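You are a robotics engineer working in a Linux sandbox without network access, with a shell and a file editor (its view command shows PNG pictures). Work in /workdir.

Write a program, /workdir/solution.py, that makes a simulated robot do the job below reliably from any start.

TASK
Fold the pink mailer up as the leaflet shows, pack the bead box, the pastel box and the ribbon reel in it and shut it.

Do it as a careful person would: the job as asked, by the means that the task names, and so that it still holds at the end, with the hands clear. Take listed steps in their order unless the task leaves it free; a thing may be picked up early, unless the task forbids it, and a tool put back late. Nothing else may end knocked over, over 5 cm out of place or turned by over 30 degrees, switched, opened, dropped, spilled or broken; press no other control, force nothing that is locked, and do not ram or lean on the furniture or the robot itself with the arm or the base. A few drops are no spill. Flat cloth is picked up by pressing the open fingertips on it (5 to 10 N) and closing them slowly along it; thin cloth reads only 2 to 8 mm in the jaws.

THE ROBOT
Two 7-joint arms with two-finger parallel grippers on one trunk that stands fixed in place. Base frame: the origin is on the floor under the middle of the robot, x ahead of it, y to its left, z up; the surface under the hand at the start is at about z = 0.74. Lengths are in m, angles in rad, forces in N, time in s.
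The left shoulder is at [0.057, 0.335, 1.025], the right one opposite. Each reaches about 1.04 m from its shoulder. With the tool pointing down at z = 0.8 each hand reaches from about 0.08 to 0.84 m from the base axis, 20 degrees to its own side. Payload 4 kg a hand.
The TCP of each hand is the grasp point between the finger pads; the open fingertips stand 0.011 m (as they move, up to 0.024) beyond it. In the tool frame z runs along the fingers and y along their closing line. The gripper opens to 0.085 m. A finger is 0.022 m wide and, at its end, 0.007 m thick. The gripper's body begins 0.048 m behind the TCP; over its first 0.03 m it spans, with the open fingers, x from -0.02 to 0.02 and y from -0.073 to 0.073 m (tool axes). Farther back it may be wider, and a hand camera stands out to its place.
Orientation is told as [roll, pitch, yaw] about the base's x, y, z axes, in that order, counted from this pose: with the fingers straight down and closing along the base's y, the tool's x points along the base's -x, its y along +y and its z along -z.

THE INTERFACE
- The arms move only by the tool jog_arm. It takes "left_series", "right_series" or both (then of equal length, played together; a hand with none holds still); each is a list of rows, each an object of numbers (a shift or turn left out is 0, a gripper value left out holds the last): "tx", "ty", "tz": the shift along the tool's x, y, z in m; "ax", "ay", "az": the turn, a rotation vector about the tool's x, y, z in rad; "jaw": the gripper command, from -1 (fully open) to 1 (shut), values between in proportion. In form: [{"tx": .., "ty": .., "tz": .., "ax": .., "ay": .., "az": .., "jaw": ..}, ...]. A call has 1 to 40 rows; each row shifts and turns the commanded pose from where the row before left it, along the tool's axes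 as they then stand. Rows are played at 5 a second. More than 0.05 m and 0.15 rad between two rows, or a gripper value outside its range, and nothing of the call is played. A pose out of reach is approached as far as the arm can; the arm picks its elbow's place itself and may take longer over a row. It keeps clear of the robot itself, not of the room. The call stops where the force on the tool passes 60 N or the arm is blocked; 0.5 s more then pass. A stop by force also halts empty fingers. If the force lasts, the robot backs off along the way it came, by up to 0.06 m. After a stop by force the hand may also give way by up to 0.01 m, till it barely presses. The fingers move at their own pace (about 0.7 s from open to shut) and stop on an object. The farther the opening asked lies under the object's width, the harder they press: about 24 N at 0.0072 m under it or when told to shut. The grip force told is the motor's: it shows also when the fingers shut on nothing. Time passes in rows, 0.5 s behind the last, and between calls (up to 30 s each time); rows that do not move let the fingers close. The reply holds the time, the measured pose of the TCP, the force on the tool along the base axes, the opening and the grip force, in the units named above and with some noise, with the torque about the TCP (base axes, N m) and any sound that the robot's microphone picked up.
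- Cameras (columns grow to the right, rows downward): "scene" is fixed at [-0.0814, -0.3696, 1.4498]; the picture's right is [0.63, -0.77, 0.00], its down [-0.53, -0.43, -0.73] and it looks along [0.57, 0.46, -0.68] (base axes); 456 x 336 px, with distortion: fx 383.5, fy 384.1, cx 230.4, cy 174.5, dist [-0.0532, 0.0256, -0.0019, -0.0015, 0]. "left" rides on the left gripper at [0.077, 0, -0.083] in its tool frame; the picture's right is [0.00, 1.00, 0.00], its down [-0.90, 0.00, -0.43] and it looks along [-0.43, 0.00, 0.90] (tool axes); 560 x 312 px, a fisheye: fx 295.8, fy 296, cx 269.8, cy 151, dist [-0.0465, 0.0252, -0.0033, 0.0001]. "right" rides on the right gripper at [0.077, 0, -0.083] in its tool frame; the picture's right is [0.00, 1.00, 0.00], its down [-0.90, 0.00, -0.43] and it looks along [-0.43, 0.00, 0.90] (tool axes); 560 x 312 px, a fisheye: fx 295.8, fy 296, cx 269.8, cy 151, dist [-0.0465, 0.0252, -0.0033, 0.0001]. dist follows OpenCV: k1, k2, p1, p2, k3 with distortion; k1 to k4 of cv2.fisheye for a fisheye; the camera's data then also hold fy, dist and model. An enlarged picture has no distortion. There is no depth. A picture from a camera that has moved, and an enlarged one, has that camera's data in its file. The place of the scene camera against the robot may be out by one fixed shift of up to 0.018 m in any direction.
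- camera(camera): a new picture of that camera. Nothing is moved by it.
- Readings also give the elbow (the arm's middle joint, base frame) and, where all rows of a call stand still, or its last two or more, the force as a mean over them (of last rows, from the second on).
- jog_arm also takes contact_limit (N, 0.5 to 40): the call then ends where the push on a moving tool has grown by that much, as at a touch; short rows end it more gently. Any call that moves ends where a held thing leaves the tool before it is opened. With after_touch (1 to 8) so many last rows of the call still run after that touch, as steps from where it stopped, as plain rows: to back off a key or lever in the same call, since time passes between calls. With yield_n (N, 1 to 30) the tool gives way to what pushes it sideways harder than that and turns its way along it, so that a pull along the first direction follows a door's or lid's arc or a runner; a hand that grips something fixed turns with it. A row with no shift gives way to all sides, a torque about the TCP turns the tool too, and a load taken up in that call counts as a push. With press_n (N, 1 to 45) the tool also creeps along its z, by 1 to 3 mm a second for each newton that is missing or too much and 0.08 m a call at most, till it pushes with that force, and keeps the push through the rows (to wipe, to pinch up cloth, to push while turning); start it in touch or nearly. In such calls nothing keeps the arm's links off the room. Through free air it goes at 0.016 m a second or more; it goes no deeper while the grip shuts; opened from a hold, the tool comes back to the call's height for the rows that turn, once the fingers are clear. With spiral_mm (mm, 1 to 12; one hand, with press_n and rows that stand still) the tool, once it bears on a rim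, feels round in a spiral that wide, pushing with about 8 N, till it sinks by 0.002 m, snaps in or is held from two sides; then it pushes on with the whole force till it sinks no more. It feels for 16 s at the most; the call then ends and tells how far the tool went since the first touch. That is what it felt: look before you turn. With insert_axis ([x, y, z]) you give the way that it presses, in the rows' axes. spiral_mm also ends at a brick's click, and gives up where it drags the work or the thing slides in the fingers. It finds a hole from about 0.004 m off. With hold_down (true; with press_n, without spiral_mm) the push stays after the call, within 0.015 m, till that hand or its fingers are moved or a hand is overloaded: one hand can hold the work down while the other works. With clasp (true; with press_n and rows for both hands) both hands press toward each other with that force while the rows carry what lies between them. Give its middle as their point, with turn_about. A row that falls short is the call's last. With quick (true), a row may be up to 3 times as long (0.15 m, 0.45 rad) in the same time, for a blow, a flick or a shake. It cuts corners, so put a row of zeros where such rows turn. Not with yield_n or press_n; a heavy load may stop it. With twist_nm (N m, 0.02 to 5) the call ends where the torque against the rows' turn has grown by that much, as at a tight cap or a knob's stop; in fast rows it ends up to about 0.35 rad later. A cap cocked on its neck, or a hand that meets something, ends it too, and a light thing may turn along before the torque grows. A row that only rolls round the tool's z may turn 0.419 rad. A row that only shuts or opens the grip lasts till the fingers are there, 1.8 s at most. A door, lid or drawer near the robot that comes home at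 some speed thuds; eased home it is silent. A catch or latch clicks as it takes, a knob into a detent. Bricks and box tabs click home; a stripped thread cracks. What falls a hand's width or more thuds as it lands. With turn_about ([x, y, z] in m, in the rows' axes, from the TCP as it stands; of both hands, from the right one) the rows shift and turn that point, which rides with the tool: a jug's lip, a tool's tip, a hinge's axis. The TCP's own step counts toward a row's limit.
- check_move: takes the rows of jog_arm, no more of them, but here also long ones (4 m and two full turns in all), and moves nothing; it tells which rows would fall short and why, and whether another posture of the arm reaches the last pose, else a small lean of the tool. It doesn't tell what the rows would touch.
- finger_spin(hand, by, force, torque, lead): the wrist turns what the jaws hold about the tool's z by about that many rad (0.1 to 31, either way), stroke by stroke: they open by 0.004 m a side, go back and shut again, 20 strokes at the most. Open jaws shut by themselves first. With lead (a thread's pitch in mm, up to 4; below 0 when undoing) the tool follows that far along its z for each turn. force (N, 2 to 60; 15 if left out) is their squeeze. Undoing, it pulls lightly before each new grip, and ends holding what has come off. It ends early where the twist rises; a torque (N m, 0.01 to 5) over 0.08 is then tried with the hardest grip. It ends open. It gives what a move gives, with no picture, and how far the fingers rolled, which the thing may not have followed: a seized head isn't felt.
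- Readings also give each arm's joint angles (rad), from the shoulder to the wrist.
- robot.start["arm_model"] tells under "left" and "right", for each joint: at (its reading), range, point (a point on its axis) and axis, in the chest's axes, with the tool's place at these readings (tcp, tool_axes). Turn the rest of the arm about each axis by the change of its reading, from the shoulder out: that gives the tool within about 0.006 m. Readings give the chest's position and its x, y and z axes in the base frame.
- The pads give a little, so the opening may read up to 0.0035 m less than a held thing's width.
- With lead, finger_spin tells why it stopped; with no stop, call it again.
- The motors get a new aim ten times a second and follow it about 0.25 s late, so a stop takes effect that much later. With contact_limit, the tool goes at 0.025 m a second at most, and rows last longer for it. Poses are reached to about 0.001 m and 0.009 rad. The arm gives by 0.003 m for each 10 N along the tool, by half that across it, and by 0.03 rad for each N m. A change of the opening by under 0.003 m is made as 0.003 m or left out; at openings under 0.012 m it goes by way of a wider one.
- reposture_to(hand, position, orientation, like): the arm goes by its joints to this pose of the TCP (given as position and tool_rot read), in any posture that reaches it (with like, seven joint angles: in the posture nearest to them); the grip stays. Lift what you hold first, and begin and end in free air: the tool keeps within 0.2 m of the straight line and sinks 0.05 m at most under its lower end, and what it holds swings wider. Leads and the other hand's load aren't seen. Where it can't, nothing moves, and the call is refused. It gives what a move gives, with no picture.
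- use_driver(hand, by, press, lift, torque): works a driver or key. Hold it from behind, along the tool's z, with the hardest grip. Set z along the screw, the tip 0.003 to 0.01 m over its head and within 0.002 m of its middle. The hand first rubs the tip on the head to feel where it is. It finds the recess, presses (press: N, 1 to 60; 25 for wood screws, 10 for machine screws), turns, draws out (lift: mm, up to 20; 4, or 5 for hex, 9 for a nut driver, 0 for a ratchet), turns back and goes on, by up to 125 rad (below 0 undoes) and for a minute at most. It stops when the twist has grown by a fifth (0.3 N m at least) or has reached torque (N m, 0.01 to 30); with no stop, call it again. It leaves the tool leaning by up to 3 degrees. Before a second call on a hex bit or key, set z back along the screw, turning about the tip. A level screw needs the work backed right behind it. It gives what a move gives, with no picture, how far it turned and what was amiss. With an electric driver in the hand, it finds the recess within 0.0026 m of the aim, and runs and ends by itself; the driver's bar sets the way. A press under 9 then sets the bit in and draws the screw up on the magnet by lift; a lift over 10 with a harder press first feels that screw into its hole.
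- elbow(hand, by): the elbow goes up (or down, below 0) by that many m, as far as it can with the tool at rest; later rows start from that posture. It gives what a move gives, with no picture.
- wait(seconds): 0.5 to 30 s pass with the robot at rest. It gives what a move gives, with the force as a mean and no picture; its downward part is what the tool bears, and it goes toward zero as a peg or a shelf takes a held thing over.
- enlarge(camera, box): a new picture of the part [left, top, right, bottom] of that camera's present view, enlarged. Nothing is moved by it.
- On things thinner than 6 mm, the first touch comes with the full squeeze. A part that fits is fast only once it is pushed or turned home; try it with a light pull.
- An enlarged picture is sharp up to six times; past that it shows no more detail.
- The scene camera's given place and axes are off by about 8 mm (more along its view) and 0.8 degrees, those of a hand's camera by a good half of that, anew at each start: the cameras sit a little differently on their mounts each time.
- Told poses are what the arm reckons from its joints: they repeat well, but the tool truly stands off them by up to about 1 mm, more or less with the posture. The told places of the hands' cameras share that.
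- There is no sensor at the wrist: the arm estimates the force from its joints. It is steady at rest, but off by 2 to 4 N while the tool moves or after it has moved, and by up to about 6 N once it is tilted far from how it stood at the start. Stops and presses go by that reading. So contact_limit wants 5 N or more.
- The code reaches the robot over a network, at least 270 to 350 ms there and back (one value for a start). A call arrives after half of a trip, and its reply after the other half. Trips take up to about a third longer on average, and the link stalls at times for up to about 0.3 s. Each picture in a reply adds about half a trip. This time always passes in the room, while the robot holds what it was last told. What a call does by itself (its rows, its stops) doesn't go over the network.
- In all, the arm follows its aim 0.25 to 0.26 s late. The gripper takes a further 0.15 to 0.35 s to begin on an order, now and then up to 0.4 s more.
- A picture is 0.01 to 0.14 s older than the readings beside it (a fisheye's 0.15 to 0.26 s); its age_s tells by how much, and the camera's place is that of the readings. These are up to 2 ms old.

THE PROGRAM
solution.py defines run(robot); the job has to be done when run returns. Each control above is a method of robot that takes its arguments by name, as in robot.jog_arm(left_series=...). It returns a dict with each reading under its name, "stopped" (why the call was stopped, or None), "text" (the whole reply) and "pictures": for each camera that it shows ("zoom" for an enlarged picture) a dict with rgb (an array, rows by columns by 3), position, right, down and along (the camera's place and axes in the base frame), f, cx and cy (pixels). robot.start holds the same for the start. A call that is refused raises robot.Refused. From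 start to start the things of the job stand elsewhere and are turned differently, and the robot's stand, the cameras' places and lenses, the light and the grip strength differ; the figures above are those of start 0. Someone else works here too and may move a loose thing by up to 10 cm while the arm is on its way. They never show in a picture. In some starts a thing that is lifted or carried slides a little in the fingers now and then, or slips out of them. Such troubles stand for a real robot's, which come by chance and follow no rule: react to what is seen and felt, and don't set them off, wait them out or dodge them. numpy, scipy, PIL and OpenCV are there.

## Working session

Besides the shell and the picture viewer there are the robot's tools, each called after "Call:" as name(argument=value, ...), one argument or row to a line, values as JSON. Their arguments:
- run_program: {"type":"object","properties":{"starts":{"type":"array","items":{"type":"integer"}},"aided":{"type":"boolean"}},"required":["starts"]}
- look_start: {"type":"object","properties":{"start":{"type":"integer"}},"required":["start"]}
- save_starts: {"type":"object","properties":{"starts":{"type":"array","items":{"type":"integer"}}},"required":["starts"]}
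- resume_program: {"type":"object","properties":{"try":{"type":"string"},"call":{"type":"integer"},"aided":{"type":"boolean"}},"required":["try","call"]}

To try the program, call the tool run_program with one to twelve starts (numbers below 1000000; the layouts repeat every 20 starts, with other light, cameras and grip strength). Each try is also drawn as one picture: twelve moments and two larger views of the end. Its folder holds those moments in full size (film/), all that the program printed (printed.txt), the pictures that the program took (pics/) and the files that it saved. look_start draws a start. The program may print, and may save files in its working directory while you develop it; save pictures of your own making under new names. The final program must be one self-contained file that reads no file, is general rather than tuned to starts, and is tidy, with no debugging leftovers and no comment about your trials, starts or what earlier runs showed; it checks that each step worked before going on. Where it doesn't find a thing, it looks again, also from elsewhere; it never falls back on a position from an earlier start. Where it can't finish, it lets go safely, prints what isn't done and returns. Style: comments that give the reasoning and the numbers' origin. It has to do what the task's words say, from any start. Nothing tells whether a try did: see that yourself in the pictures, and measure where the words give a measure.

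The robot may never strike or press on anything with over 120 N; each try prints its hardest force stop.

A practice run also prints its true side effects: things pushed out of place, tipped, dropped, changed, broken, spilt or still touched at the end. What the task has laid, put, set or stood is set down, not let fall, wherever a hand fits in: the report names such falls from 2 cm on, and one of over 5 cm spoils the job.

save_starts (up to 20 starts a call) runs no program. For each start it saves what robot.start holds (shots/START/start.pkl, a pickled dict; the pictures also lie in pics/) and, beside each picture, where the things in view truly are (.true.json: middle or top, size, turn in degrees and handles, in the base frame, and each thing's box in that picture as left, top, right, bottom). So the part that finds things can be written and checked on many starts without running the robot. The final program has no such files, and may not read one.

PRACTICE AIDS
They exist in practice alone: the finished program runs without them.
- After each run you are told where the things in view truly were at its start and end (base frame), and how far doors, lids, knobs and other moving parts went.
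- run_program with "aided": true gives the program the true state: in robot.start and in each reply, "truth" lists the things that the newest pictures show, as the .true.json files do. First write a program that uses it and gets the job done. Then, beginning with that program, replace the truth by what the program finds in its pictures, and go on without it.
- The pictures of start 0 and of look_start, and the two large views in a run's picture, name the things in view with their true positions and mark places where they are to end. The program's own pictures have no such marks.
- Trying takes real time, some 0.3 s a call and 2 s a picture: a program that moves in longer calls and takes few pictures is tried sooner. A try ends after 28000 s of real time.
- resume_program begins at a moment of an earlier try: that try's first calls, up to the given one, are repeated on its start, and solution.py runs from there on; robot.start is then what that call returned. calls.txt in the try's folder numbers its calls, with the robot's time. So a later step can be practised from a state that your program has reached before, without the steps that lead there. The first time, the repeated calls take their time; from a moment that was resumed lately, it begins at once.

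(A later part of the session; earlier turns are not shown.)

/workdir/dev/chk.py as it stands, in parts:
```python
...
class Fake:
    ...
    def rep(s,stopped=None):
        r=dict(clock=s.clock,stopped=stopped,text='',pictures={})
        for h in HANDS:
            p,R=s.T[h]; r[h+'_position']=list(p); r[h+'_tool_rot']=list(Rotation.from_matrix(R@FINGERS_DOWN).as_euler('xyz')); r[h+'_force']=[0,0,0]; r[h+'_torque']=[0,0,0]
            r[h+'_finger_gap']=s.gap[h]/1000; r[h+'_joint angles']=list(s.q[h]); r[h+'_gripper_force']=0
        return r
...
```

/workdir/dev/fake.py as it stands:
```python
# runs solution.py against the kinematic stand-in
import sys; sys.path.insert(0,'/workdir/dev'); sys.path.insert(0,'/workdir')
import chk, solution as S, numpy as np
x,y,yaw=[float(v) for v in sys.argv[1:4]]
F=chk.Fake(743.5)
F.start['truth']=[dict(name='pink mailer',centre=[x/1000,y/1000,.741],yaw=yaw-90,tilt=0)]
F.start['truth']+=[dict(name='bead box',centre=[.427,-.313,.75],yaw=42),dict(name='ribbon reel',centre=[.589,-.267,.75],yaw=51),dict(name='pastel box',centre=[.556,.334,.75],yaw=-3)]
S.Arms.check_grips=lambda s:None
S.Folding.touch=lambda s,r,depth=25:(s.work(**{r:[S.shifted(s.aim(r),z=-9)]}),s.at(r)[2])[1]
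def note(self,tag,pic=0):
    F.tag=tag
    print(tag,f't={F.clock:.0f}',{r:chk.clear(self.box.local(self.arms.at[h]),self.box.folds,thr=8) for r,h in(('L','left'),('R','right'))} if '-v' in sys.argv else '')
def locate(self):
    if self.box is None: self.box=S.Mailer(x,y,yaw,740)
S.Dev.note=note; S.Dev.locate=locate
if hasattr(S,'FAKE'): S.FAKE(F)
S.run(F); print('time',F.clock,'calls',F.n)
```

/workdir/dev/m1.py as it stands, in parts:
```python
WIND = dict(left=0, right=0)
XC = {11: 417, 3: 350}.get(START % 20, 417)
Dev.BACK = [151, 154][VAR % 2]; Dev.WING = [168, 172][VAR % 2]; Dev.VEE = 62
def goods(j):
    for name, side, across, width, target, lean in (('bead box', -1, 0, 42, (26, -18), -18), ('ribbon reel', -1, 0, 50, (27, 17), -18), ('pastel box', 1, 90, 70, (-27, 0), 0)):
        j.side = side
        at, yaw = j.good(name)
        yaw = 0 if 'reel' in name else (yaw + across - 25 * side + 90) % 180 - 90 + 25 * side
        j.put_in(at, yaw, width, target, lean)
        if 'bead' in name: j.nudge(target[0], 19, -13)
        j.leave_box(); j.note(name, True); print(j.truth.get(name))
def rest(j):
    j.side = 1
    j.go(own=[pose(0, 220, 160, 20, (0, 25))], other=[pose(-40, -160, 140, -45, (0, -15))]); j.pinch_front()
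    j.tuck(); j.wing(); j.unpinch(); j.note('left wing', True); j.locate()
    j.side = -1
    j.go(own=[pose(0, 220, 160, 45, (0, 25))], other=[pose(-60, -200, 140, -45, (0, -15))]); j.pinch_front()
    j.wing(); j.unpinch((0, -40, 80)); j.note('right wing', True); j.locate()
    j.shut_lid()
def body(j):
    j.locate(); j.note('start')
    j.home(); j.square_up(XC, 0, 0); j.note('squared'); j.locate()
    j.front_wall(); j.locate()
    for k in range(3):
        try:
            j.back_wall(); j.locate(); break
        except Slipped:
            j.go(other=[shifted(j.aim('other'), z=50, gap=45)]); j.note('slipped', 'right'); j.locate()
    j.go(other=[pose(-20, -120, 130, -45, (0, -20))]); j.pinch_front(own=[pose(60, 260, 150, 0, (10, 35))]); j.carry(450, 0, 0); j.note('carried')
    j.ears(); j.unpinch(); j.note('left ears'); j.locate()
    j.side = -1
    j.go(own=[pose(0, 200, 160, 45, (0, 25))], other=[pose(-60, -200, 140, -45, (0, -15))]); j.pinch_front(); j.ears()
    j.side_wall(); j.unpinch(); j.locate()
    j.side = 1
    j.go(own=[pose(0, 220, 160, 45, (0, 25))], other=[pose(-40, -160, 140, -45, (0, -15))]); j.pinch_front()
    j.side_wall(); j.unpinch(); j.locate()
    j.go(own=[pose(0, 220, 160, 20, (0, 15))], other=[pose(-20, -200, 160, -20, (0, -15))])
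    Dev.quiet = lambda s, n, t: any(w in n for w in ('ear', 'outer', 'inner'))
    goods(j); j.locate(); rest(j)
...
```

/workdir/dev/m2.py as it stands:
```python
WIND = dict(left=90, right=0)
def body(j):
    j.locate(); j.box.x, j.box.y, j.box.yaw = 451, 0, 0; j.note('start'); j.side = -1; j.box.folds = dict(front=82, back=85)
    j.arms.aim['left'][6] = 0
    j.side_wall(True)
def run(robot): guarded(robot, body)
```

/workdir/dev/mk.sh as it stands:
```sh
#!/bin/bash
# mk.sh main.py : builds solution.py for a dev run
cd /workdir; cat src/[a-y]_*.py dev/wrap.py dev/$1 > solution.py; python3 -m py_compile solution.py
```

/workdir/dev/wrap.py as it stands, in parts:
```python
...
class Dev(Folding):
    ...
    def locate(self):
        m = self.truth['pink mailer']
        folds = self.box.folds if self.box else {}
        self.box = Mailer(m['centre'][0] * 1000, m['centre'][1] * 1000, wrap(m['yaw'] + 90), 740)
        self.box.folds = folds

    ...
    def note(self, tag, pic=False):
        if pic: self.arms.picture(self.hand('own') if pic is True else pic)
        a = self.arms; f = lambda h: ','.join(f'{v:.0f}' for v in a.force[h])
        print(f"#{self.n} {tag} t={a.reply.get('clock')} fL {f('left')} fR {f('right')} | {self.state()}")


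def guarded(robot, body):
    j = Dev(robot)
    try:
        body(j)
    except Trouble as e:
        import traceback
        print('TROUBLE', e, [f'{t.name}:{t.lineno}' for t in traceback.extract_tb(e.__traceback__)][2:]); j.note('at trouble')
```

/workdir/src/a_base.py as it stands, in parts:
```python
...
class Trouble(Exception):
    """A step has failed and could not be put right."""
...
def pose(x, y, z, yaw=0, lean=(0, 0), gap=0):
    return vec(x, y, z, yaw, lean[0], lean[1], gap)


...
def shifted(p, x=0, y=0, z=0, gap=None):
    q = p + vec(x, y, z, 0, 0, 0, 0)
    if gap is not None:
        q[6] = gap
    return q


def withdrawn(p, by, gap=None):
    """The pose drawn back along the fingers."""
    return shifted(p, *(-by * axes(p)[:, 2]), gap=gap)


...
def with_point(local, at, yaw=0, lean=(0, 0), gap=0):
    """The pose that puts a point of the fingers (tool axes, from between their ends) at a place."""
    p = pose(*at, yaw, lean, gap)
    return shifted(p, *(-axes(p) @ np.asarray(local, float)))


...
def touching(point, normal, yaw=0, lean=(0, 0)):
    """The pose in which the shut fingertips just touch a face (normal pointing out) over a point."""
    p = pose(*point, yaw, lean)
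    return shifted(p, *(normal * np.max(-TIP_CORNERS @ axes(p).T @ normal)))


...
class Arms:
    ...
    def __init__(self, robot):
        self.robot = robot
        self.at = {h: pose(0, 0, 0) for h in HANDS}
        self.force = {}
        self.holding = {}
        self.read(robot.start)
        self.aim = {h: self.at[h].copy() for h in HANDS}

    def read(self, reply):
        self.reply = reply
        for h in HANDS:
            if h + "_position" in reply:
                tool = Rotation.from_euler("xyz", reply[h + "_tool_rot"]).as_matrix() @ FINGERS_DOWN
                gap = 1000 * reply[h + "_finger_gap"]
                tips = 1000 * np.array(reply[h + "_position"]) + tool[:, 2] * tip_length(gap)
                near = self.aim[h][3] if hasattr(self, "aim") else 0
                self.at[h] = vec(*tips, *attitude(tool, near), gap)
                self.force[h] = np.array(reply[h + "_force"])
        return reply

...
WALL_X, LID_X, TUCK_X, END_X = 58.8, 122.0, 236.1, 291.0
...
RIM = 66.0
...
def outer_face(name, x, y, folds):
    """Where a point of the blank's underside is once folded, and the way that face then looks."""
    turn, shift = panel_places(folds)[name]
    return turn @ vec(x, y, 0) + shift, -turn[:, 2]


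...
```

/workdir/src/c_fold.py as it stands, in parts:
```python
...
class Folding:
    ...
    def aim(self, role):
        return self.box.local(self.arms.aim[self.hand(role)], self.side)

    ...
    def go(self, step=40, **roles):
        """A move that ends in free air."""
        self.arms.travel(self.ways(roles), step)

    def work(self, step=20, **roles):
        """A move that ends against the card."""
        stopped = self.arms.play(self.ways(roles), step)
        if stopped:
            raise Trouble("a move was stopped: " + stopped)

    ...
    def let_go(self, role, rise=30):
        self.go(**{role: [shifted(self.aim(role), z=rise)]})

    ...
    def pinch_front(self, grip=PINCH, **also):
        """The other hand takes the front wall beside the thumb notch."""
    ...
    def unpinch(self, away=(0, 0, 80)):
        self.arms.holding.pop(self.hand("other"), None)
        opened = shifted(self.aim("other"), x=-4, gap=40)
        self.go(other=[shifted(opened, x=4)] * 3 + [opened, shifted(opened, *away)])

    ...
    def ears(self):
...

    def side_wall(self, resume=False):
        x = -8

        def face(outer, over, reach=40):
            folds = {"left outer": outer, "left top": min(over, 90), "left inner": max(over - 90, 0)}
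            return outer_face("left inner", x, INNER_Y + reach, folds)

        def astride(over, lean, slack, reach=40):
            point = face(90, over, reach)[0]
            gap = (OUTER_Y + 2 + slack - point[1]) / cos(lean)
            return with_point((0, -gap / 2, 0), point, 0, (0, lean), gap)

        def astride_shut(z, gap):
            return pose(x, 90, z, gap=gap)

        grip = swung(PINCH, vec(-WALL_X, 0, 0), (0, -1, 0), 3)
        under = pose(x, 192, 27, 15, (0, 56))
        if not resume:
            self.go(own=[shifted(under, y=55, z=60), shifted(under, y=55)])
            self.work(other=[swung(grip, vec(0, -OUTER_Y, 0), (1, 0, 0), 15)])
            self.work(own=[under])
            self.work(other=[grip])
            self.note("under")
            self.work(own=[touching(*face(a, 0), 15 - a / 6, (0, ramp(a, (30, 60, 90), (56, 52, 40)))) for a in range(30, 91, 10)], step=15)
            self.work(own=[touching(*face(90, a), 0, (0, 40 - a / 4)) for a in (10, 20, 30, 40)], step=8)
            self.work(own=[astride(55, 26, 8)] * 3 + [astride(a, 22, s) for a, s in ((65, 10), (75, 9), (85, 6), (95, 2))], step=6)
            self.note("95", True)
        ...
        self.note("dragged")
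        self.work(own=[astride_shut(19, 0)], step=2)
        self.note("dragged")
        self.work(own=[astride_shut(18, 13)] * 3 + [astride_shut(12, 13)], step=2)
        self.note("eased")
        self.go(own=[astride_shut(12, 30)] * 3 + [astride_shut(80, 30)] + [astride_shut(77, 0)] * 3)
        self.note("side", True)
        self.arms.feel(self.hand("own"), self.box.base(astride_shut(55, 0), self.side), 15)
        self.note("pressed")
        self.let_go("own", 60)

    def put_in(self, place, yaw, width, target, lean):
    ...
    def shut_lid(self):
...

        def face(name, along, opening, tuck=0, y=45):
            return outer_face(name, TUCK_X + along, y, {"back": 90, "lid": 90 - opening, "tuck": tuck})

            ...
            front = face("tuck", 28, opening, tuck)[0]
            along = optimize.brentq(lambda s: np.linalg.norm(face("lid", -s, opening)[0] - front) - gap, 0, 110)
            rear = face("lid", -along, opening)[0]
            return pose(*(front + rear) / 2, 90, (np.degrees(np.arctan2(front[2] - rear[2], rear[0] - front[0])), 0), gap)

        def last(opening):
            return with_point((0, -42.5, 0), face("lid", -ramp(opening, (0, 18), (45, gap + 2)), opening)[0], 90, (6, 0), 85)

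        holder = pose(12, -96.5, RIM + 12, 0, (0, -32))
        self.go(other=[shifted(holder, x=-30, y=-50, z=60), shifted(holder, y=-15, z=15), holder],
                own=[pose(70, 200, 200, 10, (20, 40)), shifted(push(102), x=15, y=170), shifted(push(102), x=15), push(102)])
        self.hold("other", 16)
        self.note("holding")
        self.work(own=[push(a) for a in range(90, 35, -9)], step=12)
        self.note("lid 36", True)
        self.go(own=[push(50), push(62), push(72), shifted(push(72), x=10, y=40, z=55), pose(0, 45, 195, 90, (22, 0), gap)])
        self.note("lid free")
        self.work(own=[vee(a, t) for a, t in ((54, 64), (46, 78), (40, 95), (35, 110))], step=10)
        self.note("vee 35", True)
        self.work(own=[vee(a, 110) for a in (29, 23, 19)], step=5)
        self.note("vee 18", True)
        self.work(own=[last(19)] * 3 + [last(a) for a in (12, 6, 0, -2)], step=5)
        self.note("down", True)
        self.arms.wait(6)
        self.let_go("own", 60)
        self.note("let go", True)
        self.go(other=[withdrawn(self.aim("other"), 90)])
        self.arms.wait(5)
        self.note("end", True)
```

Call:
resume_program(
  try="027_start31",
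  call=81,
  aided=true,
)

```text
start 31: the program ran to its end; ended at 228 s after 16 calls; force stops 0; side effects: order box front is still touched; picture: runs/028_start31/film.png
truly, at the start (base frame, m): pink mailer middle [0.406, 0.041, 0.741], turned -82.0 degrees; bead box middle [0.427, -0.313, 0.749], turned 42.0 degrees; pink mailer inside top [0.41, 0.041, 0.743], turned -82.0 degrees; pastel box middle [0.556, 0.334, 0.748], turned -3.0 degrees; ribbon reel middle [0.589, -0.267, 0.749], turned 51.0 degrees; pink mailer left back ear middle [0.479, 0.168, 0.741], turned to 0.0 degrees (shut 90.0, open 0.0); pink mailer left lid wing middle [0.57, 0.169, 0.741], turned to 0.0 degrees (shut 90.0, open 0.0); pink mailer left wall top middle [0.385, 0.199, 0.741], turned to 0.0 degrees (shut 90.0, open 0.0); pink mailer left inner wall middle [0.38, 0.233, 0.741], turned to 0.0 degrees (shut 90.0, open 0.0); pink mailer left outer wall middle [0.389, 0.165, 0.741], turned to -0.0 degrees (shut 90.0, open 0.0); pink mailer right inner wall middle [0.431, -0.152, 0.741], turned to 0.0 degrees (shut 90.0, open 0.0); pink mailer right wall top middle [0.427, -0.118, 0.741], turned to 0.0 degrees (shut 90.0, open 0.0); pink mailer back wall middle [0.495, 0.053, 0.741], turned to -0.0 degrees (shut 90.0, open 0.0); pink mailer right back ear middle [0.509, -0.063, 0.741], turned to 0.0 degrees (shut 90.0, open 0.0); pink mailer right outer wall middle [0.422, -0.083, 0.741], turned to -0.0 degrees (shut 90.0, open 0.0); pink mailer lid middle [0.584, 0.064, 0.741], turned to -0.0 degrees (shut 90.0, open 0.0)
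truly, at the end (base frame, m): pink mailer middle [0.45, 0.0, 0.742], turned -90.0 degrees; bead box middle [0.427, -0.313, 0.749], turned 42.0 degrees; pink mailer inside top [0.454, 0.0, 0.743], turned -90.0 degrees; pastel box middle [0.556, 0.334, 0.748], turned -3.0 degrees; ribbon reel middle [0.589, -0.267, 0.749], turned 51.0 degrees; pink mailer front wall middle [0.39, 0.0, 0.773], turned to 87.3 degrees (shut 90.0, open 0.0); pink mailer left front ear middle [0.416, 0.092, 0.773], turned to 84.4 degrees (shut 90.0, open 0.0); pink mailer right lid wing middle [0.513, -0.106, 0.863], turned to 0.8 degrees (shut 90.0, open 0.0); pink mailer right wall top middle [0.45, -0.091, 0.805], turned to 83.6 degrees (shut 90.0, open 0.0); pink mailer left back ear middle [0.485, 0.094, 0.773], turned to 81.0 degrees (shut 90.0, open 0.0); pink mailer right inner wall middle [0.45, -0.087, 0.774], turned to 95.7 degrees (shut 90.0, open 0.0); pink mailer right outer wall middle [0.45, -0.094, 0.773], turned to 89.6 degrees (shut 90.0, open 0.0); pink mailer lid middle [0.514, 0.0, 0.862], turned to 0.5 degrees (shut 90.0, open 0.0); pink mailer right front ear middle [0.416, -0.091, 0.773], turned to 89.5 degrees (shut 90.0, open 0.0); pink mailer left outer wall middle [0.45, 0.125, 0.742], turned to 0.8 degrees (shut 90.0, open 0.0); pink mailer right back ear middle [0.484, -0.091, 0.773], turned to 89.5 degrees (shut 90.0, open 0.0)
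truly, parts that move: pink mailer left back ear turns from 90 (shut) to 0 (open) degrees: 0 at the start, -50.1 to 157.7 on the way, 81 at the end; pink mailer left lid wing turns from 90 (shut) to 0 (open) degrees: 0 at the start, 0 to 0.1 on the way, 0.1 at the end; pink mailer left wall top turns from 90 (shut) to 0 (open) degrees: 0 at the start, 0 to 0.2 on the way, 0.2 at the end; pink mailer left inner wall turns from 90 (shut) to 0 (open) degrees: 0 at the start, 0 to 0 on the way, 0 at the end; pink mailer left outer wall turns from 90 (shut) to 0 (open) degrees: -0 at the start, -0 to 14.5 on the way, 0.8 at the end; pink mailer right inner wall turns from 90 (shut) to 0 (open) degrees: 0 at the start, 0 to 110 on the way, 95.7 at the end; pink mailer right wall top turns from 90 (shut) to 0 (open) degrees: 0 at the start, 0 to 97.7 on the way, 83.6 at the end; pink mailer back wall turns from 90 (shut) to 0 (open) degrees: -0 at the start, -0 to 154 on the way, 85.8 at the end
#0 start t=198.1 fL -1,3,4 fR 0,-0,5 | M 451,0,0 y0 t0 | BW83 FW87 LBE81 LFE84 RBE90 RFE90 RIW24 ROW90 RWT72
#5 145 gap 38.9 t=206.0 fL -1,1,4 fR -0,0,3 | M 451,0,0 y0 t0 | BW85 FW87 LBE81 LFE84 RBE90 RFE90 RIW47 ROW90 RWT96
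#6 155 gap 29.0 t=207.5 fL -1,-1,2 fR -1,1,1 | M 451,-1,1 y0 t0 | BW86 FW87 LBE81 LFE84 RBE90 RFE90 RIW54 ROW90 RWT98
#7 165 gap 21.5 t=208.9 fL -2,-0,4 fR 0,1,-0 | M 450,-2,1 y0 t0 | BW86 FW87 LBE81 LFE84 RBE89 RFE89 RIW63 ROW89 RWT98
#8 175 gap 19.5 t=211.0 fL -2,-1,5 fR 1,4,-4 | M 451,-3,2 y0 t1 | BW86 FW87 LBE81 LFE84 RBE89 RFE89 RIW75 ROW89 RWT89
#9 shut gap 9.2 t=213.4 fL -1,1,5 fR 2,-2,-5 | M 451,-2,3 y0 t1 | BW86 FW87 LBE81 LFE84 RBE90 RFE90 RIW110 ROW90 RWT70
#10 dragged t=215.3 fL 0,1,1 fR -1,-1,9 | M 451,0,0 y0 t0 | BW86 FW87 LBE81 LFE84 RBE90 RFE90 RIW109 ROW90 RWT71
#11 dragged t=217.2 fL 1,2,0 fR -5,-5,26 | M 451,0,0 y0 t0 | BW86 FW87 LBE81 LFE84 RBE90 RFE90 RIW106 ROW90 RWT74
#12 eased t=220.8 fL 0,1,1 fR -1,0,1 | M 451,0,1 y0 t0 | BW86 FW87 LBE81 LFE84 RBE90 RFE90 RIW102 ROW90 RWT77
#14 side t=None fL -0,1,1 fR -0,-2,0 | M 451,0,0 y0 t0 | BW86 FW87 LBE81 LFE84 RBE90 RFE90 RIW101 ROW90 RWT78
   HEARD 15 click, click
#15 pressed t=226.5 fL -0,1,2 fR -1,-1,2 | M 451,0,0 y0 t0 | BW86 FW87 LBE81 LFE84 RBE90 RFE90 RIW96 ROW90 RWT84
```

```bash
cd /workdir; python3 - <<'E'
s=open('src/c_fold.py').read()
s=s.replace('''        self.note("pressed")
        self.let_go("own", 60)
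''','''        clicked = "click" in self.arms.reply.get("heard", "")
        self.note("pressed")
        self.let_go("own", 60)
        if not clicked:
            raise Trouble("no click")
''')
open('src/c_fold.py','w').write(s)
m=open('dev/m1.py').read()
head=m[:m.index('def body')].replace("WIND = dict(left=0, right=0)","WIND = dict(left=90, right=0)")
open('dev/m2.py','w').write(head+'''def body(j):
    j.locate(); j.box.x, j.box.y, j.box.yaw = 451, 0, 0; j.note('start'); j.side = -1; j.box.folds = dict(front=85, back=85)
    j.arms.aim['left'][6] = 0
    j.side_wall(True); j.unpinch(); j.locate()
    j.side = 1
    j.go(own=[pose(0, 220, 160, 45, (0, 25))], other=[pose(-40, -160, 140, -45, (0, -15))]); j.pinch_front()
    j.side_wall(); j.unpinch(); j.locate()
    j.go(own=[pose(0, 220, 160, 20, (0, 15))], other=[pose(-20, -200, 160, -20, (0, -15))])
    Dev.quiet = lambda s, n, t: any(w in n for w in ('ear', 'outer', 'inner'))
    goods(j); j.locate(); rest(j)
def run(robot): guarded(robot, body)
''')
E
dev/mk.sh m2.py
```

```text
(no output)
```

Call:
resume_program(
  try="027_start11",
  call=81,
  aided=true,
)

```text
start 11: the program ran to its end; ended at 218 s after 16 calls; force stops 0; side effects: order box front is still touched; picture: runs/029_start11/film.png
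truly, at the start (base frame, m): pink mailer middle [0.406, 0.041, 0.741], turned -82.0 degrees; bead box middle [0.427, -0.313, 0.749], turned 42.0 degrees; pink mailer inside top [0.41, 0.041, 0.743], turned -82.0 degrees; pastel box middle [0.556, 0.334, 0.748], turned -3.0 degrees; ribbon reel middle [0.589, -0.267, 0.749], turned 51.0 degrees; pink mailer left back ear middle [0.479, 0.168, 0.741], turned to 0.0 degrees (shut 90.0, open 0.0); pink mailer left lid wing middle [0.57, 0.169, 0.741], turned to 0.0 degrees (shut 90.0, open 0.0); pink mailer left outer wall middle [0.389, 0.165, 0.741], turned to -0.0 degrees (shut 90.0, open 0.0); pink mailer left wall top middle [0.385, 0.199, 0.741], turned to 0.0 degrees (shut 90.0, open 0.0); pink mailer left inner wall middle [0.38, 0.233, 0.741], turned to 0.0 degrees (shut 90.0, open 0.0); pink mailer back wall middle [0.495, 0.053, 0.741], turned to -0.0 degrees (shut 90.0, open 0.0); pink mailer lid middle [0.584, 0.064, 0.741], turned to -0.0 degrees (shut 90.0, open 0.0); pink mailer tuck flap middle [0.668, 0.076, 0.741], turned to -0.0 degrees (shut 90.0, open 0.0); pink mailer right inner wall middle [0.431, -0.152, 0.741], turned to 0.0 degrees (shut 90.0, open 0.0); pink mailer left front ear middle [0.302, 0.144, 0.741], turned to -0.0 degrees (shut 90.0, open 0.0); pink mailer right wall top middle [0.427, -0.118, 0.741], turned to 0.0 degrees (shut 90.0, open 0.0)
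truly, at the end (base frame, m): pink mailer middle [0.452, 0.0, 0.742], turned -90.0 degrees; bead box middle [0.427, -0.313, 0.749], turned 42.0 degrees; pink mailer inside top [0.456, 0.0, 0.743], turned -90.0 degrees; pastel box middle [0.556, 0.334, 0.748], turned -3.0 degrees; ribbon reel middle [0.589, -0.267, 0.749], turned 51.0 degrees; pink mailer front wall middle [0.391, 0.0, 0.773], turned to 86.7 degrees (shut 90.0, open 0.0); pink mailer left front ear middle [0.417, 0.093, 0.773], turned to 83.3 degrees (shut 90.0, open 0.0); pink mailer right inner wall middle [0.452, -0.105, 0.809], turned to 65.0 degrees (shut 90.0, open 0.0); pink mailer right lid wing middle [0.526, -0.105, 0.862], turned to 0.9 degrees (shut 90.0, open 0.0); pink mailer right wall top middle [0.452, -0.133, 0.794], turned to 41.0 degrees (shut 90.0, open 0.0); pink mailer left back ear middle [0.489, 0.094, 0.775], turned to 80.4 degrees (shut 90.0, open 0.0); pink mailer right front ear middle [0.417, -0.093, 0.773], turned to 84.0 degrees (shut 90.0, open 0.0); pink mailer left outer wall middle [0.452, 0.125, 0.742], turned to 0.5 degrees (shut 90.0, open 0.0); pink mailer right back ear middle [0.489, -0.093, 0.775], turned to 83.7 degrees (shut 90.0, open 0.0); pink mailer lid middle [0.527, 0.0, 0.861], turned to 0.4 degrees (shut 90.0, open 0.0); pink mailer right outer wall middle [0.452, -0.113, 0.766], turned to 50.2 degrees (shut 90.0, open 0.0)
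truly, parts that move: pink mailer left back ear turns from 90 (shut) to 0 (open) degrees: 0 at the start, -28.2 to 157.5 on the way, 80.4 at the end; pink mailer left lid wing turns from 90 (shut) to 0 (open) degrees: 0 at the start, 0 to 0 on the way, 0 at the end; pink mailer left outer wall turns from 90 (shut) to 0 (open) degrees: -0 at the start, -0 to 13.3 on the way, 0.5 at the end; pink mailer left wall top turns from 90 (shut) to 0 (open) degrees: 0 at the start, 0 to 1.2 on the way, 1.1 at the end; pink mailer left inner wall turns from 90 (shut) to 0 (open) degrees: 0 at the start, 0 to 0 on the way, -0 at the end; pink mailer back wall turns from 90 (shut) to 0 (open) degrees: -0 at the start, -0 to 148.3 on the way, 82.8 at the end; pink mailer lid turns from 90 (shut) to 0 (open) degrees: -0 at the start, -0.1 to 9.7 on the way, 0.4 at the end; pink mailer tuck flap turns from 90 (shut) to 0 (open) degrees: -0 at the start, -0 to 1.3 on the way, 1.2 at the end
#0 start t=190.8 fL 1,1,2 fR 0,1,3 | M 452,0,1 y0 t0 | BW80 FW87 LBE80 LFE83 RBE96 RFE90 RIW24 ROW90 RWT71
#5 145 gap 38.9 t=198.3 fL 1,-0,2 fR -0,-0,3 | M 452,0,1 y0 t0 | BW81 FW87 LBE80 LFE83 RBE89 RFE89 RIW72 ROW88 RWT72
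#6 155 gap 29.2 t=199.7 fL 0,0,3 fR 1,0,0 | M 452,0,1 y0 t0 | BW81 FW87 LBE80 LFE83 RBE89 RFE89 RIW84 ROW89 RWT71
#7 165 gap 20.9 t=201.1 fL -0,-0,2 fR 0,0,-3 | M 452,0,2 y0 t1 | BW82 FW88 LBE80 LFE83 RBE89 RFE89 RIW94 ROW89 RWT70
#8 175 gap 13.3 t=203.0 fL 1,2,4 fR -1,-0,-2 | M 452,0,5 y0 t3 | BW82 FW89 LBE80 LFE83 RBE90 RFE90 RIW105 ROW90 RWT69
#9 shut gap 9.4 t=204.8 fL -0,1,6 fR -1,0,-5 | M 452,0,6 y0 t3 | BW82 FW90 LBE80 LFE83 RBE90 RFE90 RIW111 ROW90 RWT69
#10 dragged t=206.6 fL 0,2,2 fR -1,-2,10 | M 452,1,3 y0 t2 | BW83 FW89 LBE80 LFE83 RBE90 RFE90 RIW111 ROW90 RWT69
#11 dragged t=208.3 fL 0,2,2 fR -2,-4,22 | M 452,1,1 y0 t0 | BW83 FW87 LBE80 LFE83 RBE90 RFE90 RIW111 ROW90 RWT69
#12 eased t=211.4 fL 0,-1,3 fR 0,1,3 | M 452,0,1 y0 t0 | BW83 FW87 LBE80 LFE83 RBE90 RFE90 RIW109 ROW90 RWT67
#14 side t=None fL 2,1,3 fR 0,1,1 | M 452,0,1 y0 t0 | BW83 FW87 LBE80 LFE83 RBE84 RFE84 RIW67 ROW51 RWT42
#15 pressed t=216.6 fL 2,1,2 fR -2,1,3 | M 452,0,1 y0 t0 | BW83 FW87 LBE80 LFE83 RBE86 RFE84 RIW73 ROW50 RWT44
TROUBLE no click ['side_wall:585']
#16 at trouble t=217.8 fL 2,1,3 fR 0,0,1 | M 452,0,1 y0 t0 | BW83 FW87 LBE80 LFE83 RBE84 RFE84 RIW65 ROW50 RWT41
```

```bash
cd /workdir; python3 - <<'E'
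s=open('src/c_fold.py').read()
s=s.replace('''    def side_wall(self, resume=False):''','''    def right_back_wall(self):
        def behind(a):
            return touching(*outer_face("left wing", LID_X + 60, 112, {"back": a}), 10, (18, 62))

        self.go(own=[pose(-10, 190, 120, 10, (10, 55)), shifted(behind(68), y=60), behind(68)])
        self.work(own=[behind(85), behind(94)], step=6)
        self.note("upright")
        self.go(own=[behind(88), behind(82), shifted(behind(82), y=70)], step=8)
        self.note("upright")

    def side_wall(self, resume=False):''')
open('src/c_fold.py','w').write(s)
m=open('dev/m2.py').read()
m=m.replace("j.side_wall(True)","j.right_back_wall(); j.side_wall()")
open('dev/m2.py','w').write(m)
m=open('dev/m1.py').read()
m=m.replace("j.ears()\n    j.side_wall()","j.ears()\n    j.right_back_wall(); j.side_wall()").replace("[151, 154]","[151, 152]")
open('dev/m1.py','w').write(m)
E
dev/mk.sh m1.py;  python3 dev/fake.py 400 -50 -10 2>&1| grep -E "call|time|TROU"; dev/mk.sh m2.py
```

```text
  call 58 left ears: j7 2.92
  call 83 shut gap 0.0: hands 29
  call 84 dragged: hands 28
  call 85 dragged: hands 28
  call 86 eased: hands 28
TROUBLE no click ['side_wall:595']
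time 213.899999999998 calls 88
```

Call:
resume_program(
  try="027_start11",
  call=71,
  aided=true,
)

```text
start 11: the program ran to its end; ended at 227 s after 27 calls; force stops 0; side effects: order box front is still touched; picture: runs/030_start11/film.png
truly, at the start (base frame, m): pink mailer middle [0.406, 0.041, 0.741], turned -82.0 degrees; bead box middle [0.427, -0.313, 0.749], turned 42.0 degrees; pink mailer inside top [0.41, 0.041, 0.743], turned -82.0 degrees; pastel box middle [0.556, 0.334, 0.748], turned -3.0 degrees; ribbon reel middle [0.589, -0.267, 0.749], turned 51.0 degrees; pink mailer left back ear middle [0.479, 0.168, 0.741], turned to 0.0 degrees (shut 90.0, open 0.0); pink mailer left lid wing middle [0.57, 0.169, 0.741], turned to 0.0 degrees (shut 90.0, open 0.0); pink mailer left outer wall middle [0.389, 0.165, 0.741], turned to -0.0 degrees (shut 90.0, open 0.0); pink mailer left wall top middle [0.385, 0.199, 0.741], turned to 0.0 degrees (shut 90.0, open 0.0); pink mailer left inner wall middle [0.38, 0.233, 0.741], turned to 0.0 degrees (shut 90.0, open 0.0); pink mailer back wall middle [0.495, 0.053, 0.741], turned to -0.0 degrees (shut 90.0, open 0.0); pink mailer lid middle [0.584, 0.064, 0.741], turned to -0.0 degrees (shut 90.0, open 0.0); pink mailer tuck flap middle [0.668, 0.076, 0.741], turned to -0.0 degrees (shut 90.0, open 0.0); pink mailer right inner wall middle [0.431, -0.152, 0.741], turned to 0.0 degrees (shut 90.0, open 0.0); pink mailer left front ear middle [0.302, 0.144, 0.741], turned to -0.0 degrees (shut 90.0, open 0.0); pink mailer right wall top middle [0.427, -0.118, 0.741], turned to 0.0 degrees (shut 90.0, open 0.0)
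truly, at the end (base frame, m): pink mailer middle [0.451, 0.0, 0.742], turned -90.0 degrees; bead box middle [0.427, -0.313, 0.749], turned 42.0 degrees; pink mailer inside top [0.455, 0.0, 0.743], turned -90.0 degrees; pastel box middle [0.556, 0.334, 0.748], turned -3.0 degrees; ribbon reel middle [0.589, -0.267, 0.749], turned 51.0 degrees; pink mailer front wall middle [0.39, 0.0, 0.773], turned to 87.3 degrees (shut 90.0, open 0.0); pink mailer left front ear middle [0.416, 0.093, 0.773], turned to 83.2 degrees (shut 90.0, open 0.0); pink mailer right lid wing middle [0.513, -0.105, 0.863], turned to 1.4 degrees (shut 90.0, open 0.0); pink mailer right wall top middle [0.451, -0.09, 0.805], turned to 83.4 degrees (shut 90.0, open 0.0); pink mailer left back ear middle [0.485, 0.094, 0.773], turned to 80.4 degrees (shut 90.0, open 0.0); pink mailer right inner wall middle [0.451, -0.087, 0.774], turned to 96.0 degrees (shut 90.0, open 0.0); pink mailer lid middle [0.513, 0.0, 0.862], turned to 0.8 degrees (shut 90.0, open 0.0); pink mailer right outer wall middle [0.451, -0.094, 0.773], turned to 89.6 degrees (shut 90.0, open 0.0); pink mailer right front ear middle [0.417, -0.09, 0.773], turned to 89.5 degrees (shut 90.0, open 0.0); pink mailer left outer wall middle [0.451, 0.125, 0.742], turned to 0.8 degrees (shut 90.0, open 0.0); pink mailer right back ear middle [0.485, -0.09, 0.773], turned to 89.5 degrees (shut 90.0, open 0.0)
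truly, parts that move: pink mailer left back ear turns from 90 (shut) to 0 (open) degrees: 0 at the start, -28.2 to 157.5 on the way, 80.4 at the end; pink mailer left lid wing turns from 90 (shut) to 0 (open) degrees: 0 at the start, 0 to 0 on the way, 0 at the end; pink mailer left outer wall turns from 90 (shut) to 0 (open) degrees: -0 at the start, -0 to 13.6 on the way, 0.8 at the end; pink mailer left wall top turns from 90 (shut) to 0 (open) degrees: 0 at the start, 0 to 0.8 on the way, 0.8 at the end; pink mailer left inner wall turns from 90 (shut) to 0 (open) degrees: 0 at the start, 0 to 0 on the way, -0 at the end; pink mailer back wall turns from 90 (shut) to 0 (open) degrees: -0 at the start, -0 to 148.3 on the way, 87.5 at the end; pink mailer lid turns from 90 (shut) to 0 (open) degrees: -0 at the start, -0.1 to 9.7 on the way, 0.8 at the end; pink mailer tuck flap turns from 90 (shut) to 0 (open) degrees: -0 at the start, -0 to 1.3 on the way, 1.1 at the end
#0 start t=173.1 fL 1,1,2 fR -1,0,2 | M 451,0,1 y0 t0 | BW79 FW90 LBE81 LFE84 RBE84 RFE84
#2 upright t=178.9 fL 0,0,3 fR -1,0,4 | M 451,0,1 y0 t0 | BW92 FW90 LBE81 LFE84 RBE84 RFE84 RLW2
#3 upright t=182.2 fL -0,0,2 fR -2,0,1 | M 452,0,1 y0 t0 | BW86 FW90 LBE81 LFE84 RBE84 RFE84
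#7 under t=188.5 fL 0,2,2 fR -2,-1,-1 | M 452,0,1 y0 t0 | BW83 FW87 LBE80 LFE83 RBE84 RFE84 RIW7 ROW19 RWT8
#11 95 t=None fL -0,3,3 fR -0,-0,4 | M 452,0,1 y0 t0 | BW83 FW87 LBE80 LFE83 RBE90 RFE90 RIW17 ROW90 RWT78
#16 145 gap 38.9 t=206.6 fL 0,0,3 fR -0,2,3 | M 452,-1,1 y0 t0 | BW86 FW87 LBE80 LFE83 RBE90 RFE90 RIW44 ROW90 RWT98
#17 155 gap 28.4 t=208.0 fL 1,1,2 fR -1,1,2 | M 452,-1,1 y0 t0 | BW86 FW87 LBE80 LFE83 RBE90 RFE90 RIW54 ROW90 RWT98
#18 165 gap 22.0 t=209.9 fL 1,2,6 fR 0,-0,-2 | M 452,-1,2 y0 t1 | BW86 FW87 LBE80 LFE83 RBE89 RFE89 RIW64 ROW89 RWT97
#19 175 gap 15.1 t=212.3 fL -0,1,6 fR -0,0,1 | M 452,-1,3 y0 t1 | BW86 FW87 LBE80 LFE83 RBE89 RFE90 RIW96 ROW89 RWT75
#20 shut gap 9.4 t=214.1 fL -0,2,8 fR 1,0,-3 | M 452,-1,4 y0 t1 | BW86 FW87 LBE80 LFE83 RBE90 RFE90 RIW109 ROW90 RWT71
#21 dragged t=215.9 fL 1,1,5 fR -0,-1,5 | M 452,0,1 y0 t0 | BW86 FW87 LBE80 LFE83 RBE90 RFE90 RIW108 ROW90 RWT72
#22 dragged t=217.7 fL 1,2,3 fR -3,-4,21 | M 451,1,0 y0 t0 | BW86 FW87 LBE80 LFE83 RBE90 RFE90 RIW103 ROW90 RWT77
   HEARD 23 click, click
#23 eased t=220.9 fL 0,1,3 fR -1,1,1 | M 451,0,1 y0 t0 | BW88 FW87 LBE80 LFE83 RBE90 RFE90 RIW99 ROW90 RWT80
#25 side t=None fL 0,1,3 fR 1,1,2 | M 451,0,1 y0 t0 | BW88 FW87 LBE80 LFE83 RBE90 RFE90 RIW99 ROW90 RWT80
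#26 pressed t=226.1 fL 0,2,2 fR -1,-0,3 | M 451,0,0 y0 t0 | BW88 FW87 LBE80 LFE83 RBE90 RFE90 RIW96 ROW90 RWT83
TROUBLE no click ['side_wall:595']
#27 at trouble t=227.3 fL 0,0,2 fR 0,-0,2 | M 451,0,1 y0 t0 | BW88 FW87 LBE80 LFE83 RBE90 RFE90 RIW96 ROW90 RWT83
```

```bash
cd /workdir; tail -2 runs/030_start11/calls.txt; head -3 runs/030_start11/calls.txt; python3 - <<'E'
s=open('src/a_base.py').read()
s=s.replace('''        self.holding = {}
''','''        self.holding = {}
        self.heard = ""
''',1).replace('''        self.reply = reply
''','''        self.reply = reply
        self.heard += reply.get("heard", "")
''',1)
open('src/a_base.py','w').write(s)
s=open('src/c_fold.py').read()
s=s.replace('''"click" in self.arms.reply.get("heard", "")''','''"click" in self.arms.heard''').replace('''        if not resume:
            self.go(own=[shifted(under, y=55, z=60)''','''        self.arms.heard = ""
        if not resume:
            self.go(own=[shifted(under, y=55, z=60)''')
open('src/c_fold.py','w').write(s)
m=open('dev/m2.py').read()
m=m.replace("j.right_back_wall(); j.side_wall(); ","")
open('dev/m2.py','w').write(m)
s=open('dev/chk.py').read()
s=s.replace("text='',pictures={})","text='',pictures={},heard='click')")
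open('dev/chk.py','w').write(s)
E
dev/mk.sh m1.py;  python3 dev/fake.py 400 -50 -10 2>&1| grep -E "call|time|TROU"; dev/mk.sh m2.py
```

```text
97 226.1 s jog_arm
98 227.3 s jog_arm
1 2.1 s reposture_to
2 4.4 s reposture_to
3 7.8 s jog_arm
  call 58 left ears: j7 2.92
  call 83 shut gap 0.0: hands 29
  call 84 dragged: hands 28
  call 85 dragged: hands 28
  call 86 eased: hands 28
  call 109 shut gap 0.0: hands 29
  call 110 dragged: hands 28
  call 111 dragged: hands 28
  call 112 eased: hands 28
  call 119 gripped 33.0: j7 2.91
time 432.89999999998946 calls 170
```

Call:
resume_program(
  try="030_start11",
  call=98,
  aided=true,
)

```text
start 11: the program ran to its end; ended at 423 s after 85 calls; force stops 0; side effects: order box left side is still touched; picture: runs/031_start11/film.png
truly, at the start (base frame, m): pink mailer middle [0.406, 0.041, 0.741], turned -82.0 degrees; bead box middle [0.427, -0.313, 0.749], turned 42.0 degrees; pink mailer inside top [0.41, 0.041, 0.743], turned -82.0 degrees; pastel box middle [0.556, 0.334, 0.748], turned -3.0 degrees; ribbon reel middle [0.589, -0.267, 0.749], turned 51.0 degrees; pink mailer left back ear middle [0.479, 0.168, 0.741], turned to 0.0 degrees (shut 90.0, open 0.0); pink mailer left lid wing middle [0.57, 0.169, 0.741], turned to 0.0 degrees (shut 90.0, open 0.0); pink mailer left outer wall middle [0.389, 0.165, 0.741], turned to -0.0 degrees (shut 90.0, open 0.0); pink mailer left wall top middle [0.385, 0.199, 0.741], turned to 0.0 degrees (shut 90.0, open 0.0); pink mailer left inner wall middle [0.38, 0.233, 0.741], turned to 0.0 degrees (shut 90.0, open 0.0); pink mailer back wall middle [0.495, 0.053, 0.741], turned to -0.0 degrees (shut 90.0, open 0.0); pink mailer lid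 middle [0.584, 0.064, 0.741], turned to -0.0 degrees (shut 90.0, open 0.0); pink mailer tuck flap middle [0.668, 0.076, 0.741], turned to -0.0 degrees (shut 90.0, open 0.0); pink mailer right inner wall middle [0.431, -0.152, 0.741], turned to 0.0 degrees (shut 90.0, open 0.0); pink mailer left front ear middle [0.302, 0.144, 0.741], turned to -0.0 degrees (shut 90.0, open 0.0); pink mailer right wall top middle [0.427, -0.118, 0.741], turned to 0.0 degrees (shut 90.0, open 0.0)
truly, at the end (base frame, m): pink mailer middle [0.451, -0.003, 0.741], turned -90.0 degrees; pink mailer inside top [0.455, -0.003, 0.743], turned -90.0 degrees; pastel box middle [0.425, -0.005, 0.751], turned -90.0 degrees; ribbon reel middle [0.479, -0.021, 0.752], turned 51.0 degrees; pink mailer left wall top middle [0.451, 0.087, 0.805], turned to 85.9 degrees (shut 90.0, open 0.0); pink mailer left outer wall middle [0.451, 0.09, 0.773], turned to 89.6 degrees (shut 90.0, open 0.0); pink mailer lid middle [0.513, -0.003, 0.862], turned to -1.2 degrees (shut 90.0, open 0.0); pink mailer left lid wing middle [0.49, 0.08, 0.863], turned to 87.5 degrees (shut 90.0, open 0.0); pink mailer tuck flap middle [0.493, -0.003, 0.936], turned to 54.6 degrees (shut 90.0, open 0.0); pink mailer back wall middle [0.511, -0.003, 0.773], turned to 89.2 degrees (shut 90.0, open 0.0); pink mailer right lid wing middle [0.49, -0.086, 0.863], turned to 88.1 degrees (shut 90.0, open 0.0); pink mailer front wall middle [0.392, -0.003, 0.773], turned to 90.0 degrees (shut 90.0, open 0.0); pink mailer right wall top middle [0.451, -0.094, 0.805], turned to 83.5 degrees (shut 90.0, open 0.0); pink mailer right back ear middle [0.485, -0.094, 0.772], turned to 89.5 degrees (shut 90.0, open 0.0); pink mailer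 right inner wall middle [0.451, -0.09, 0.774], turned to 95.8 degrees (shut 90.0, open 0.0); pink mailer right outer wall middle [0.451, -0.097, 0.773], turned to 89.6 degrees (shut 90.0, open 0.0)
truly, parts that move: pink mailer left back ear turns from 90 (shut) to 0 (open) degrees: 0 at the start, 0 to 90 on the way, 89.5 at the end; pink mailer left lid wing turns from 90 (shut) to 0 (open) degrees: 0 at the start, 0 to 153.7 on the way, 87.5 at the end; pink mailer left outer wall turns from 90 (shut) to 0 (open) degrees: -0 at the start, -0 to 90.4 on the way, 89.6 at the end; pink mailer left wall top turns from 90 (shut) to 0 (open) degrees: 0 at the start, 0 to 99.6 on the way, 85.9 at the end; pink mailer left inner wall turns from 90 (shut) to 0 (open) degrees: 0 at the start, 0 to 109.2 on the way, 93.5 at the end; pink mailer back wall turns from 90 (shut) to 0 (open) degrees: -0 at the start, -0 to 92.3 on the way, 89.2 at the end; pink mailer lid turns from 90 (shut) to 0 (open) degrees: -0 at the start, -3.4 to 1.6 on the way, -1.2 at the end; pink mailer tuck flap turns from 90 (shut) to 0 (open) degrees: -0 at the start, -0.6 to 108.8 on the way, 54.6 at the end
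,1 fR -1,-1,1 | M 451,0,1 y0 t0 | BW88 FW88 LBE90 LFE90 LIW101 LOW90 LWT79 RBE90 RFE90 RIW96 ROW90 RWT83
   HEARD 27 click, click
#27 pressed t=279.2 fL 1,0,3 fR -1,-0,1 | M 450,-1,1 y0 t0 | BW88 FW88 LBE90 LFE90 LIW94 LOW90 LWT86 RBE90 RFE90 RIW96 ROW90 RWT83
#32 gripped 42.1 t=290.6 fL 1,2,1 fR 0,0,1 | M 450,-1,0 y0 t0 | BW88 FW89 LWT86 RWT83
#35 set down t=297.4 fL 1,1,1 fR -1,0,0 | M 450,-1,0 y0 t0 | BW89 FW89 LWT86 RWT83
#41 bead box t=None fL 0,1,2 fR -1,0,1 | M 450,0,0 y0 t0 | BW89 FW89 LWT86 RWT83
{'name': 'bead box', 'centre': [0.477, 0.045, 0.752], 'size': [0.056, 0.042, 0.018], 'yaw': 0.0, 'tilt': 0, 'foot_top_z': [0.743, 0.761]}
#43 gripped 50.0 t=312.1 fL 0,1,2 fR 1,2,-1 | M 450,0,0 y0 t0 | BW89 FW89 LWT86 RWT83
#46 set down t=318.8 fL 1,1,2 fR 0,0,3 | M 450,0,0 y0 t0 | BW89 FW89 LWT86 RWT83
#49 ribbon reel t=None fL 1,1,2 fR 0,-1,0 | M 450,0,0 y0 t0 | BW89 FW89 LWT86 RWT83
{'name': 'ribbon reel', 'centre': [0.477, -0.018, 0.752], 'size': [0.05, 0.05, 0.018], 'yaw': 51.0, 'tilt': 0, 'foot_top_z': [0.743, 0.761]}
#51 gripped 69.8 t=328.2 fL 1,1,3 fR 1,-0,0 | M 450,0,0 y0 t0 | BW89 FW89 LWT86 RWT83
#55 set down t=337.4 fL -1,1,2 fR 1,1,0 | M 450,0,0 y0 t0 | BW89 FW89 LWT86 RWT83
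#59 pastel box t=None fL 1,1,2 fR 1,1,0 | M 450,0,0 y0 t0 | BW89 FW89 LWT86 RWT83
{'name': 'pastel box', 'centre': [0.424, -0.001, 0.751], 'size': [0.07, 0.04, 0.017], 'yaw': -90.0, 'tilt': 0, 'foot_top_z': [0.743, 0.76]}
#65 tuck gripped 3.2 t=361.1 fL 1,1,2 fR -0,-0,3 | M 450,0,1 y0 t0 | BW90 FW90 LWT86 RWT83
#66 tuck rolled t=366.4 fL -1,-3,5 fR 1,1,3 | M 451,0,1 y0 t0 | BW89 FW90 LWT86 LID2 RWT83 TF109
#68 tuck t=371.6 fL 1,0,2 fR -1,0,2 | M 450,0,1 y0 t0 | BW90 FW90 LWT86 RWT83 TF55
#71 wing in t=387.4 fL -1,3,1 fR 1,1,1 | M 452,-1,1 y0 t0 | BW90 FW90 LLW154 LWT86 LID-3 RWT84 TF55
#72 wing t=389.4 fL 0,2,1 fR -1,2,3 | M 450,0,1 y0 t0 | BW89 FW90 LLW88 LWT86 LID-3 RWT84 TF55
#74 left wing t=None fL 1,2,1 fR -0,0,1 | M 451,0,0 y0 t0 | BW89 FW90 LLW88 LWT86 RWT84 TF55
#80 wing in t=410.5 fL 1,2,2 fR -2,-2,0 | M 452,1,1 y1 t0 | BW89 FW90 LLW88 LWT86 LID-3 RLW155 RWT84 TF55
#81 wing t=412.8 fL 1,1,2 fR -0,-0,1 | M 451,0,1 y0 t0 | BW89 FW90 LLW88 LWT86 LID-3 RLW88 RWT84 TF55
#83 right wing t=None fL 0,1,2 fR 0,-1,1 | M 451,0,0 y0 t0 | BW89 FW90 LLW88 LWT86 LID-3 RLW88 RWT84 TF55
TROUBLE nothing was felt under the hand ['rest:783', 'shut_lid:686', 'hold:385', 'touch:381']
#85 at trouble t=423.0 fL 1,2,6 fR -1,0,1 | M 451,-3,0 y0 t0 | BW89 FW90 LLW88 LWT86 RLW88 RWT84 TF55
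```

```bash
cd /workdir
python3 - <<'E'
s=open('src/c_fold.py').read()
s=s.replace('''        holder = pose(12, -96.5, RIM + 12, 0, (0, -32))
        self.go(other=[shifted(holder, x=-30, y=-50, z=60), shifted(holder, y=-15, z=15), holder],''','''        holder = with_point((0, -7, 0), (-33, -88, RIM + 8), 0, (0, -38))
        self.go(other=[shifted(holder, x=-20, y=-50, z=60), shifted(holder, y=-10, z=15), holder],''')
s=s.replace('''        self.note("lid free")
''','''        self.go(other=[shifted(holder, z=3), withdrawn(holder, 110)])
        self.note("lid free")
''').replace('''        self.go(other=[withdrawn(self.aim("other"), 90)])
''','').replace("tuck=0, y=45)","tuck=0, y=10)")
open('src/c_fold.py','w').write(s)
E
cat > dev/m3.py <<'E'
WIND = dict(left=45, right=0)
Dev.VEE = 62
Dev.quiet = lambda s, n, t: any(w in n for w in ('ear', 'outer', 'inner'))
def body(j):
    j.locate(); j.note('start'); j.side = -1; j.box.folds = dict(front=88, back=89)
    j.arms.aim['right'][6] = 0
    j.shut_lid()
def run(robot): guarded(robot, body)
E
dev/mk.sh m1.py;  python3 dev/fake.py 400 -50 -10 2>&1| grep -E "call|time|TROU" | tail -4; dev/mk.sh m3.py; tail -3 runs/031_start11/calls.txt
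```

```text
  call 111 dragged: hands 28
  call 112 eased: hands 28
  call 119 gripped 33.0: j7 2.91
time 433.29999999998944 calls 170
181 415.3 s camera
182 420.8 s jog_arm
183 423.0 s jog_arm
```

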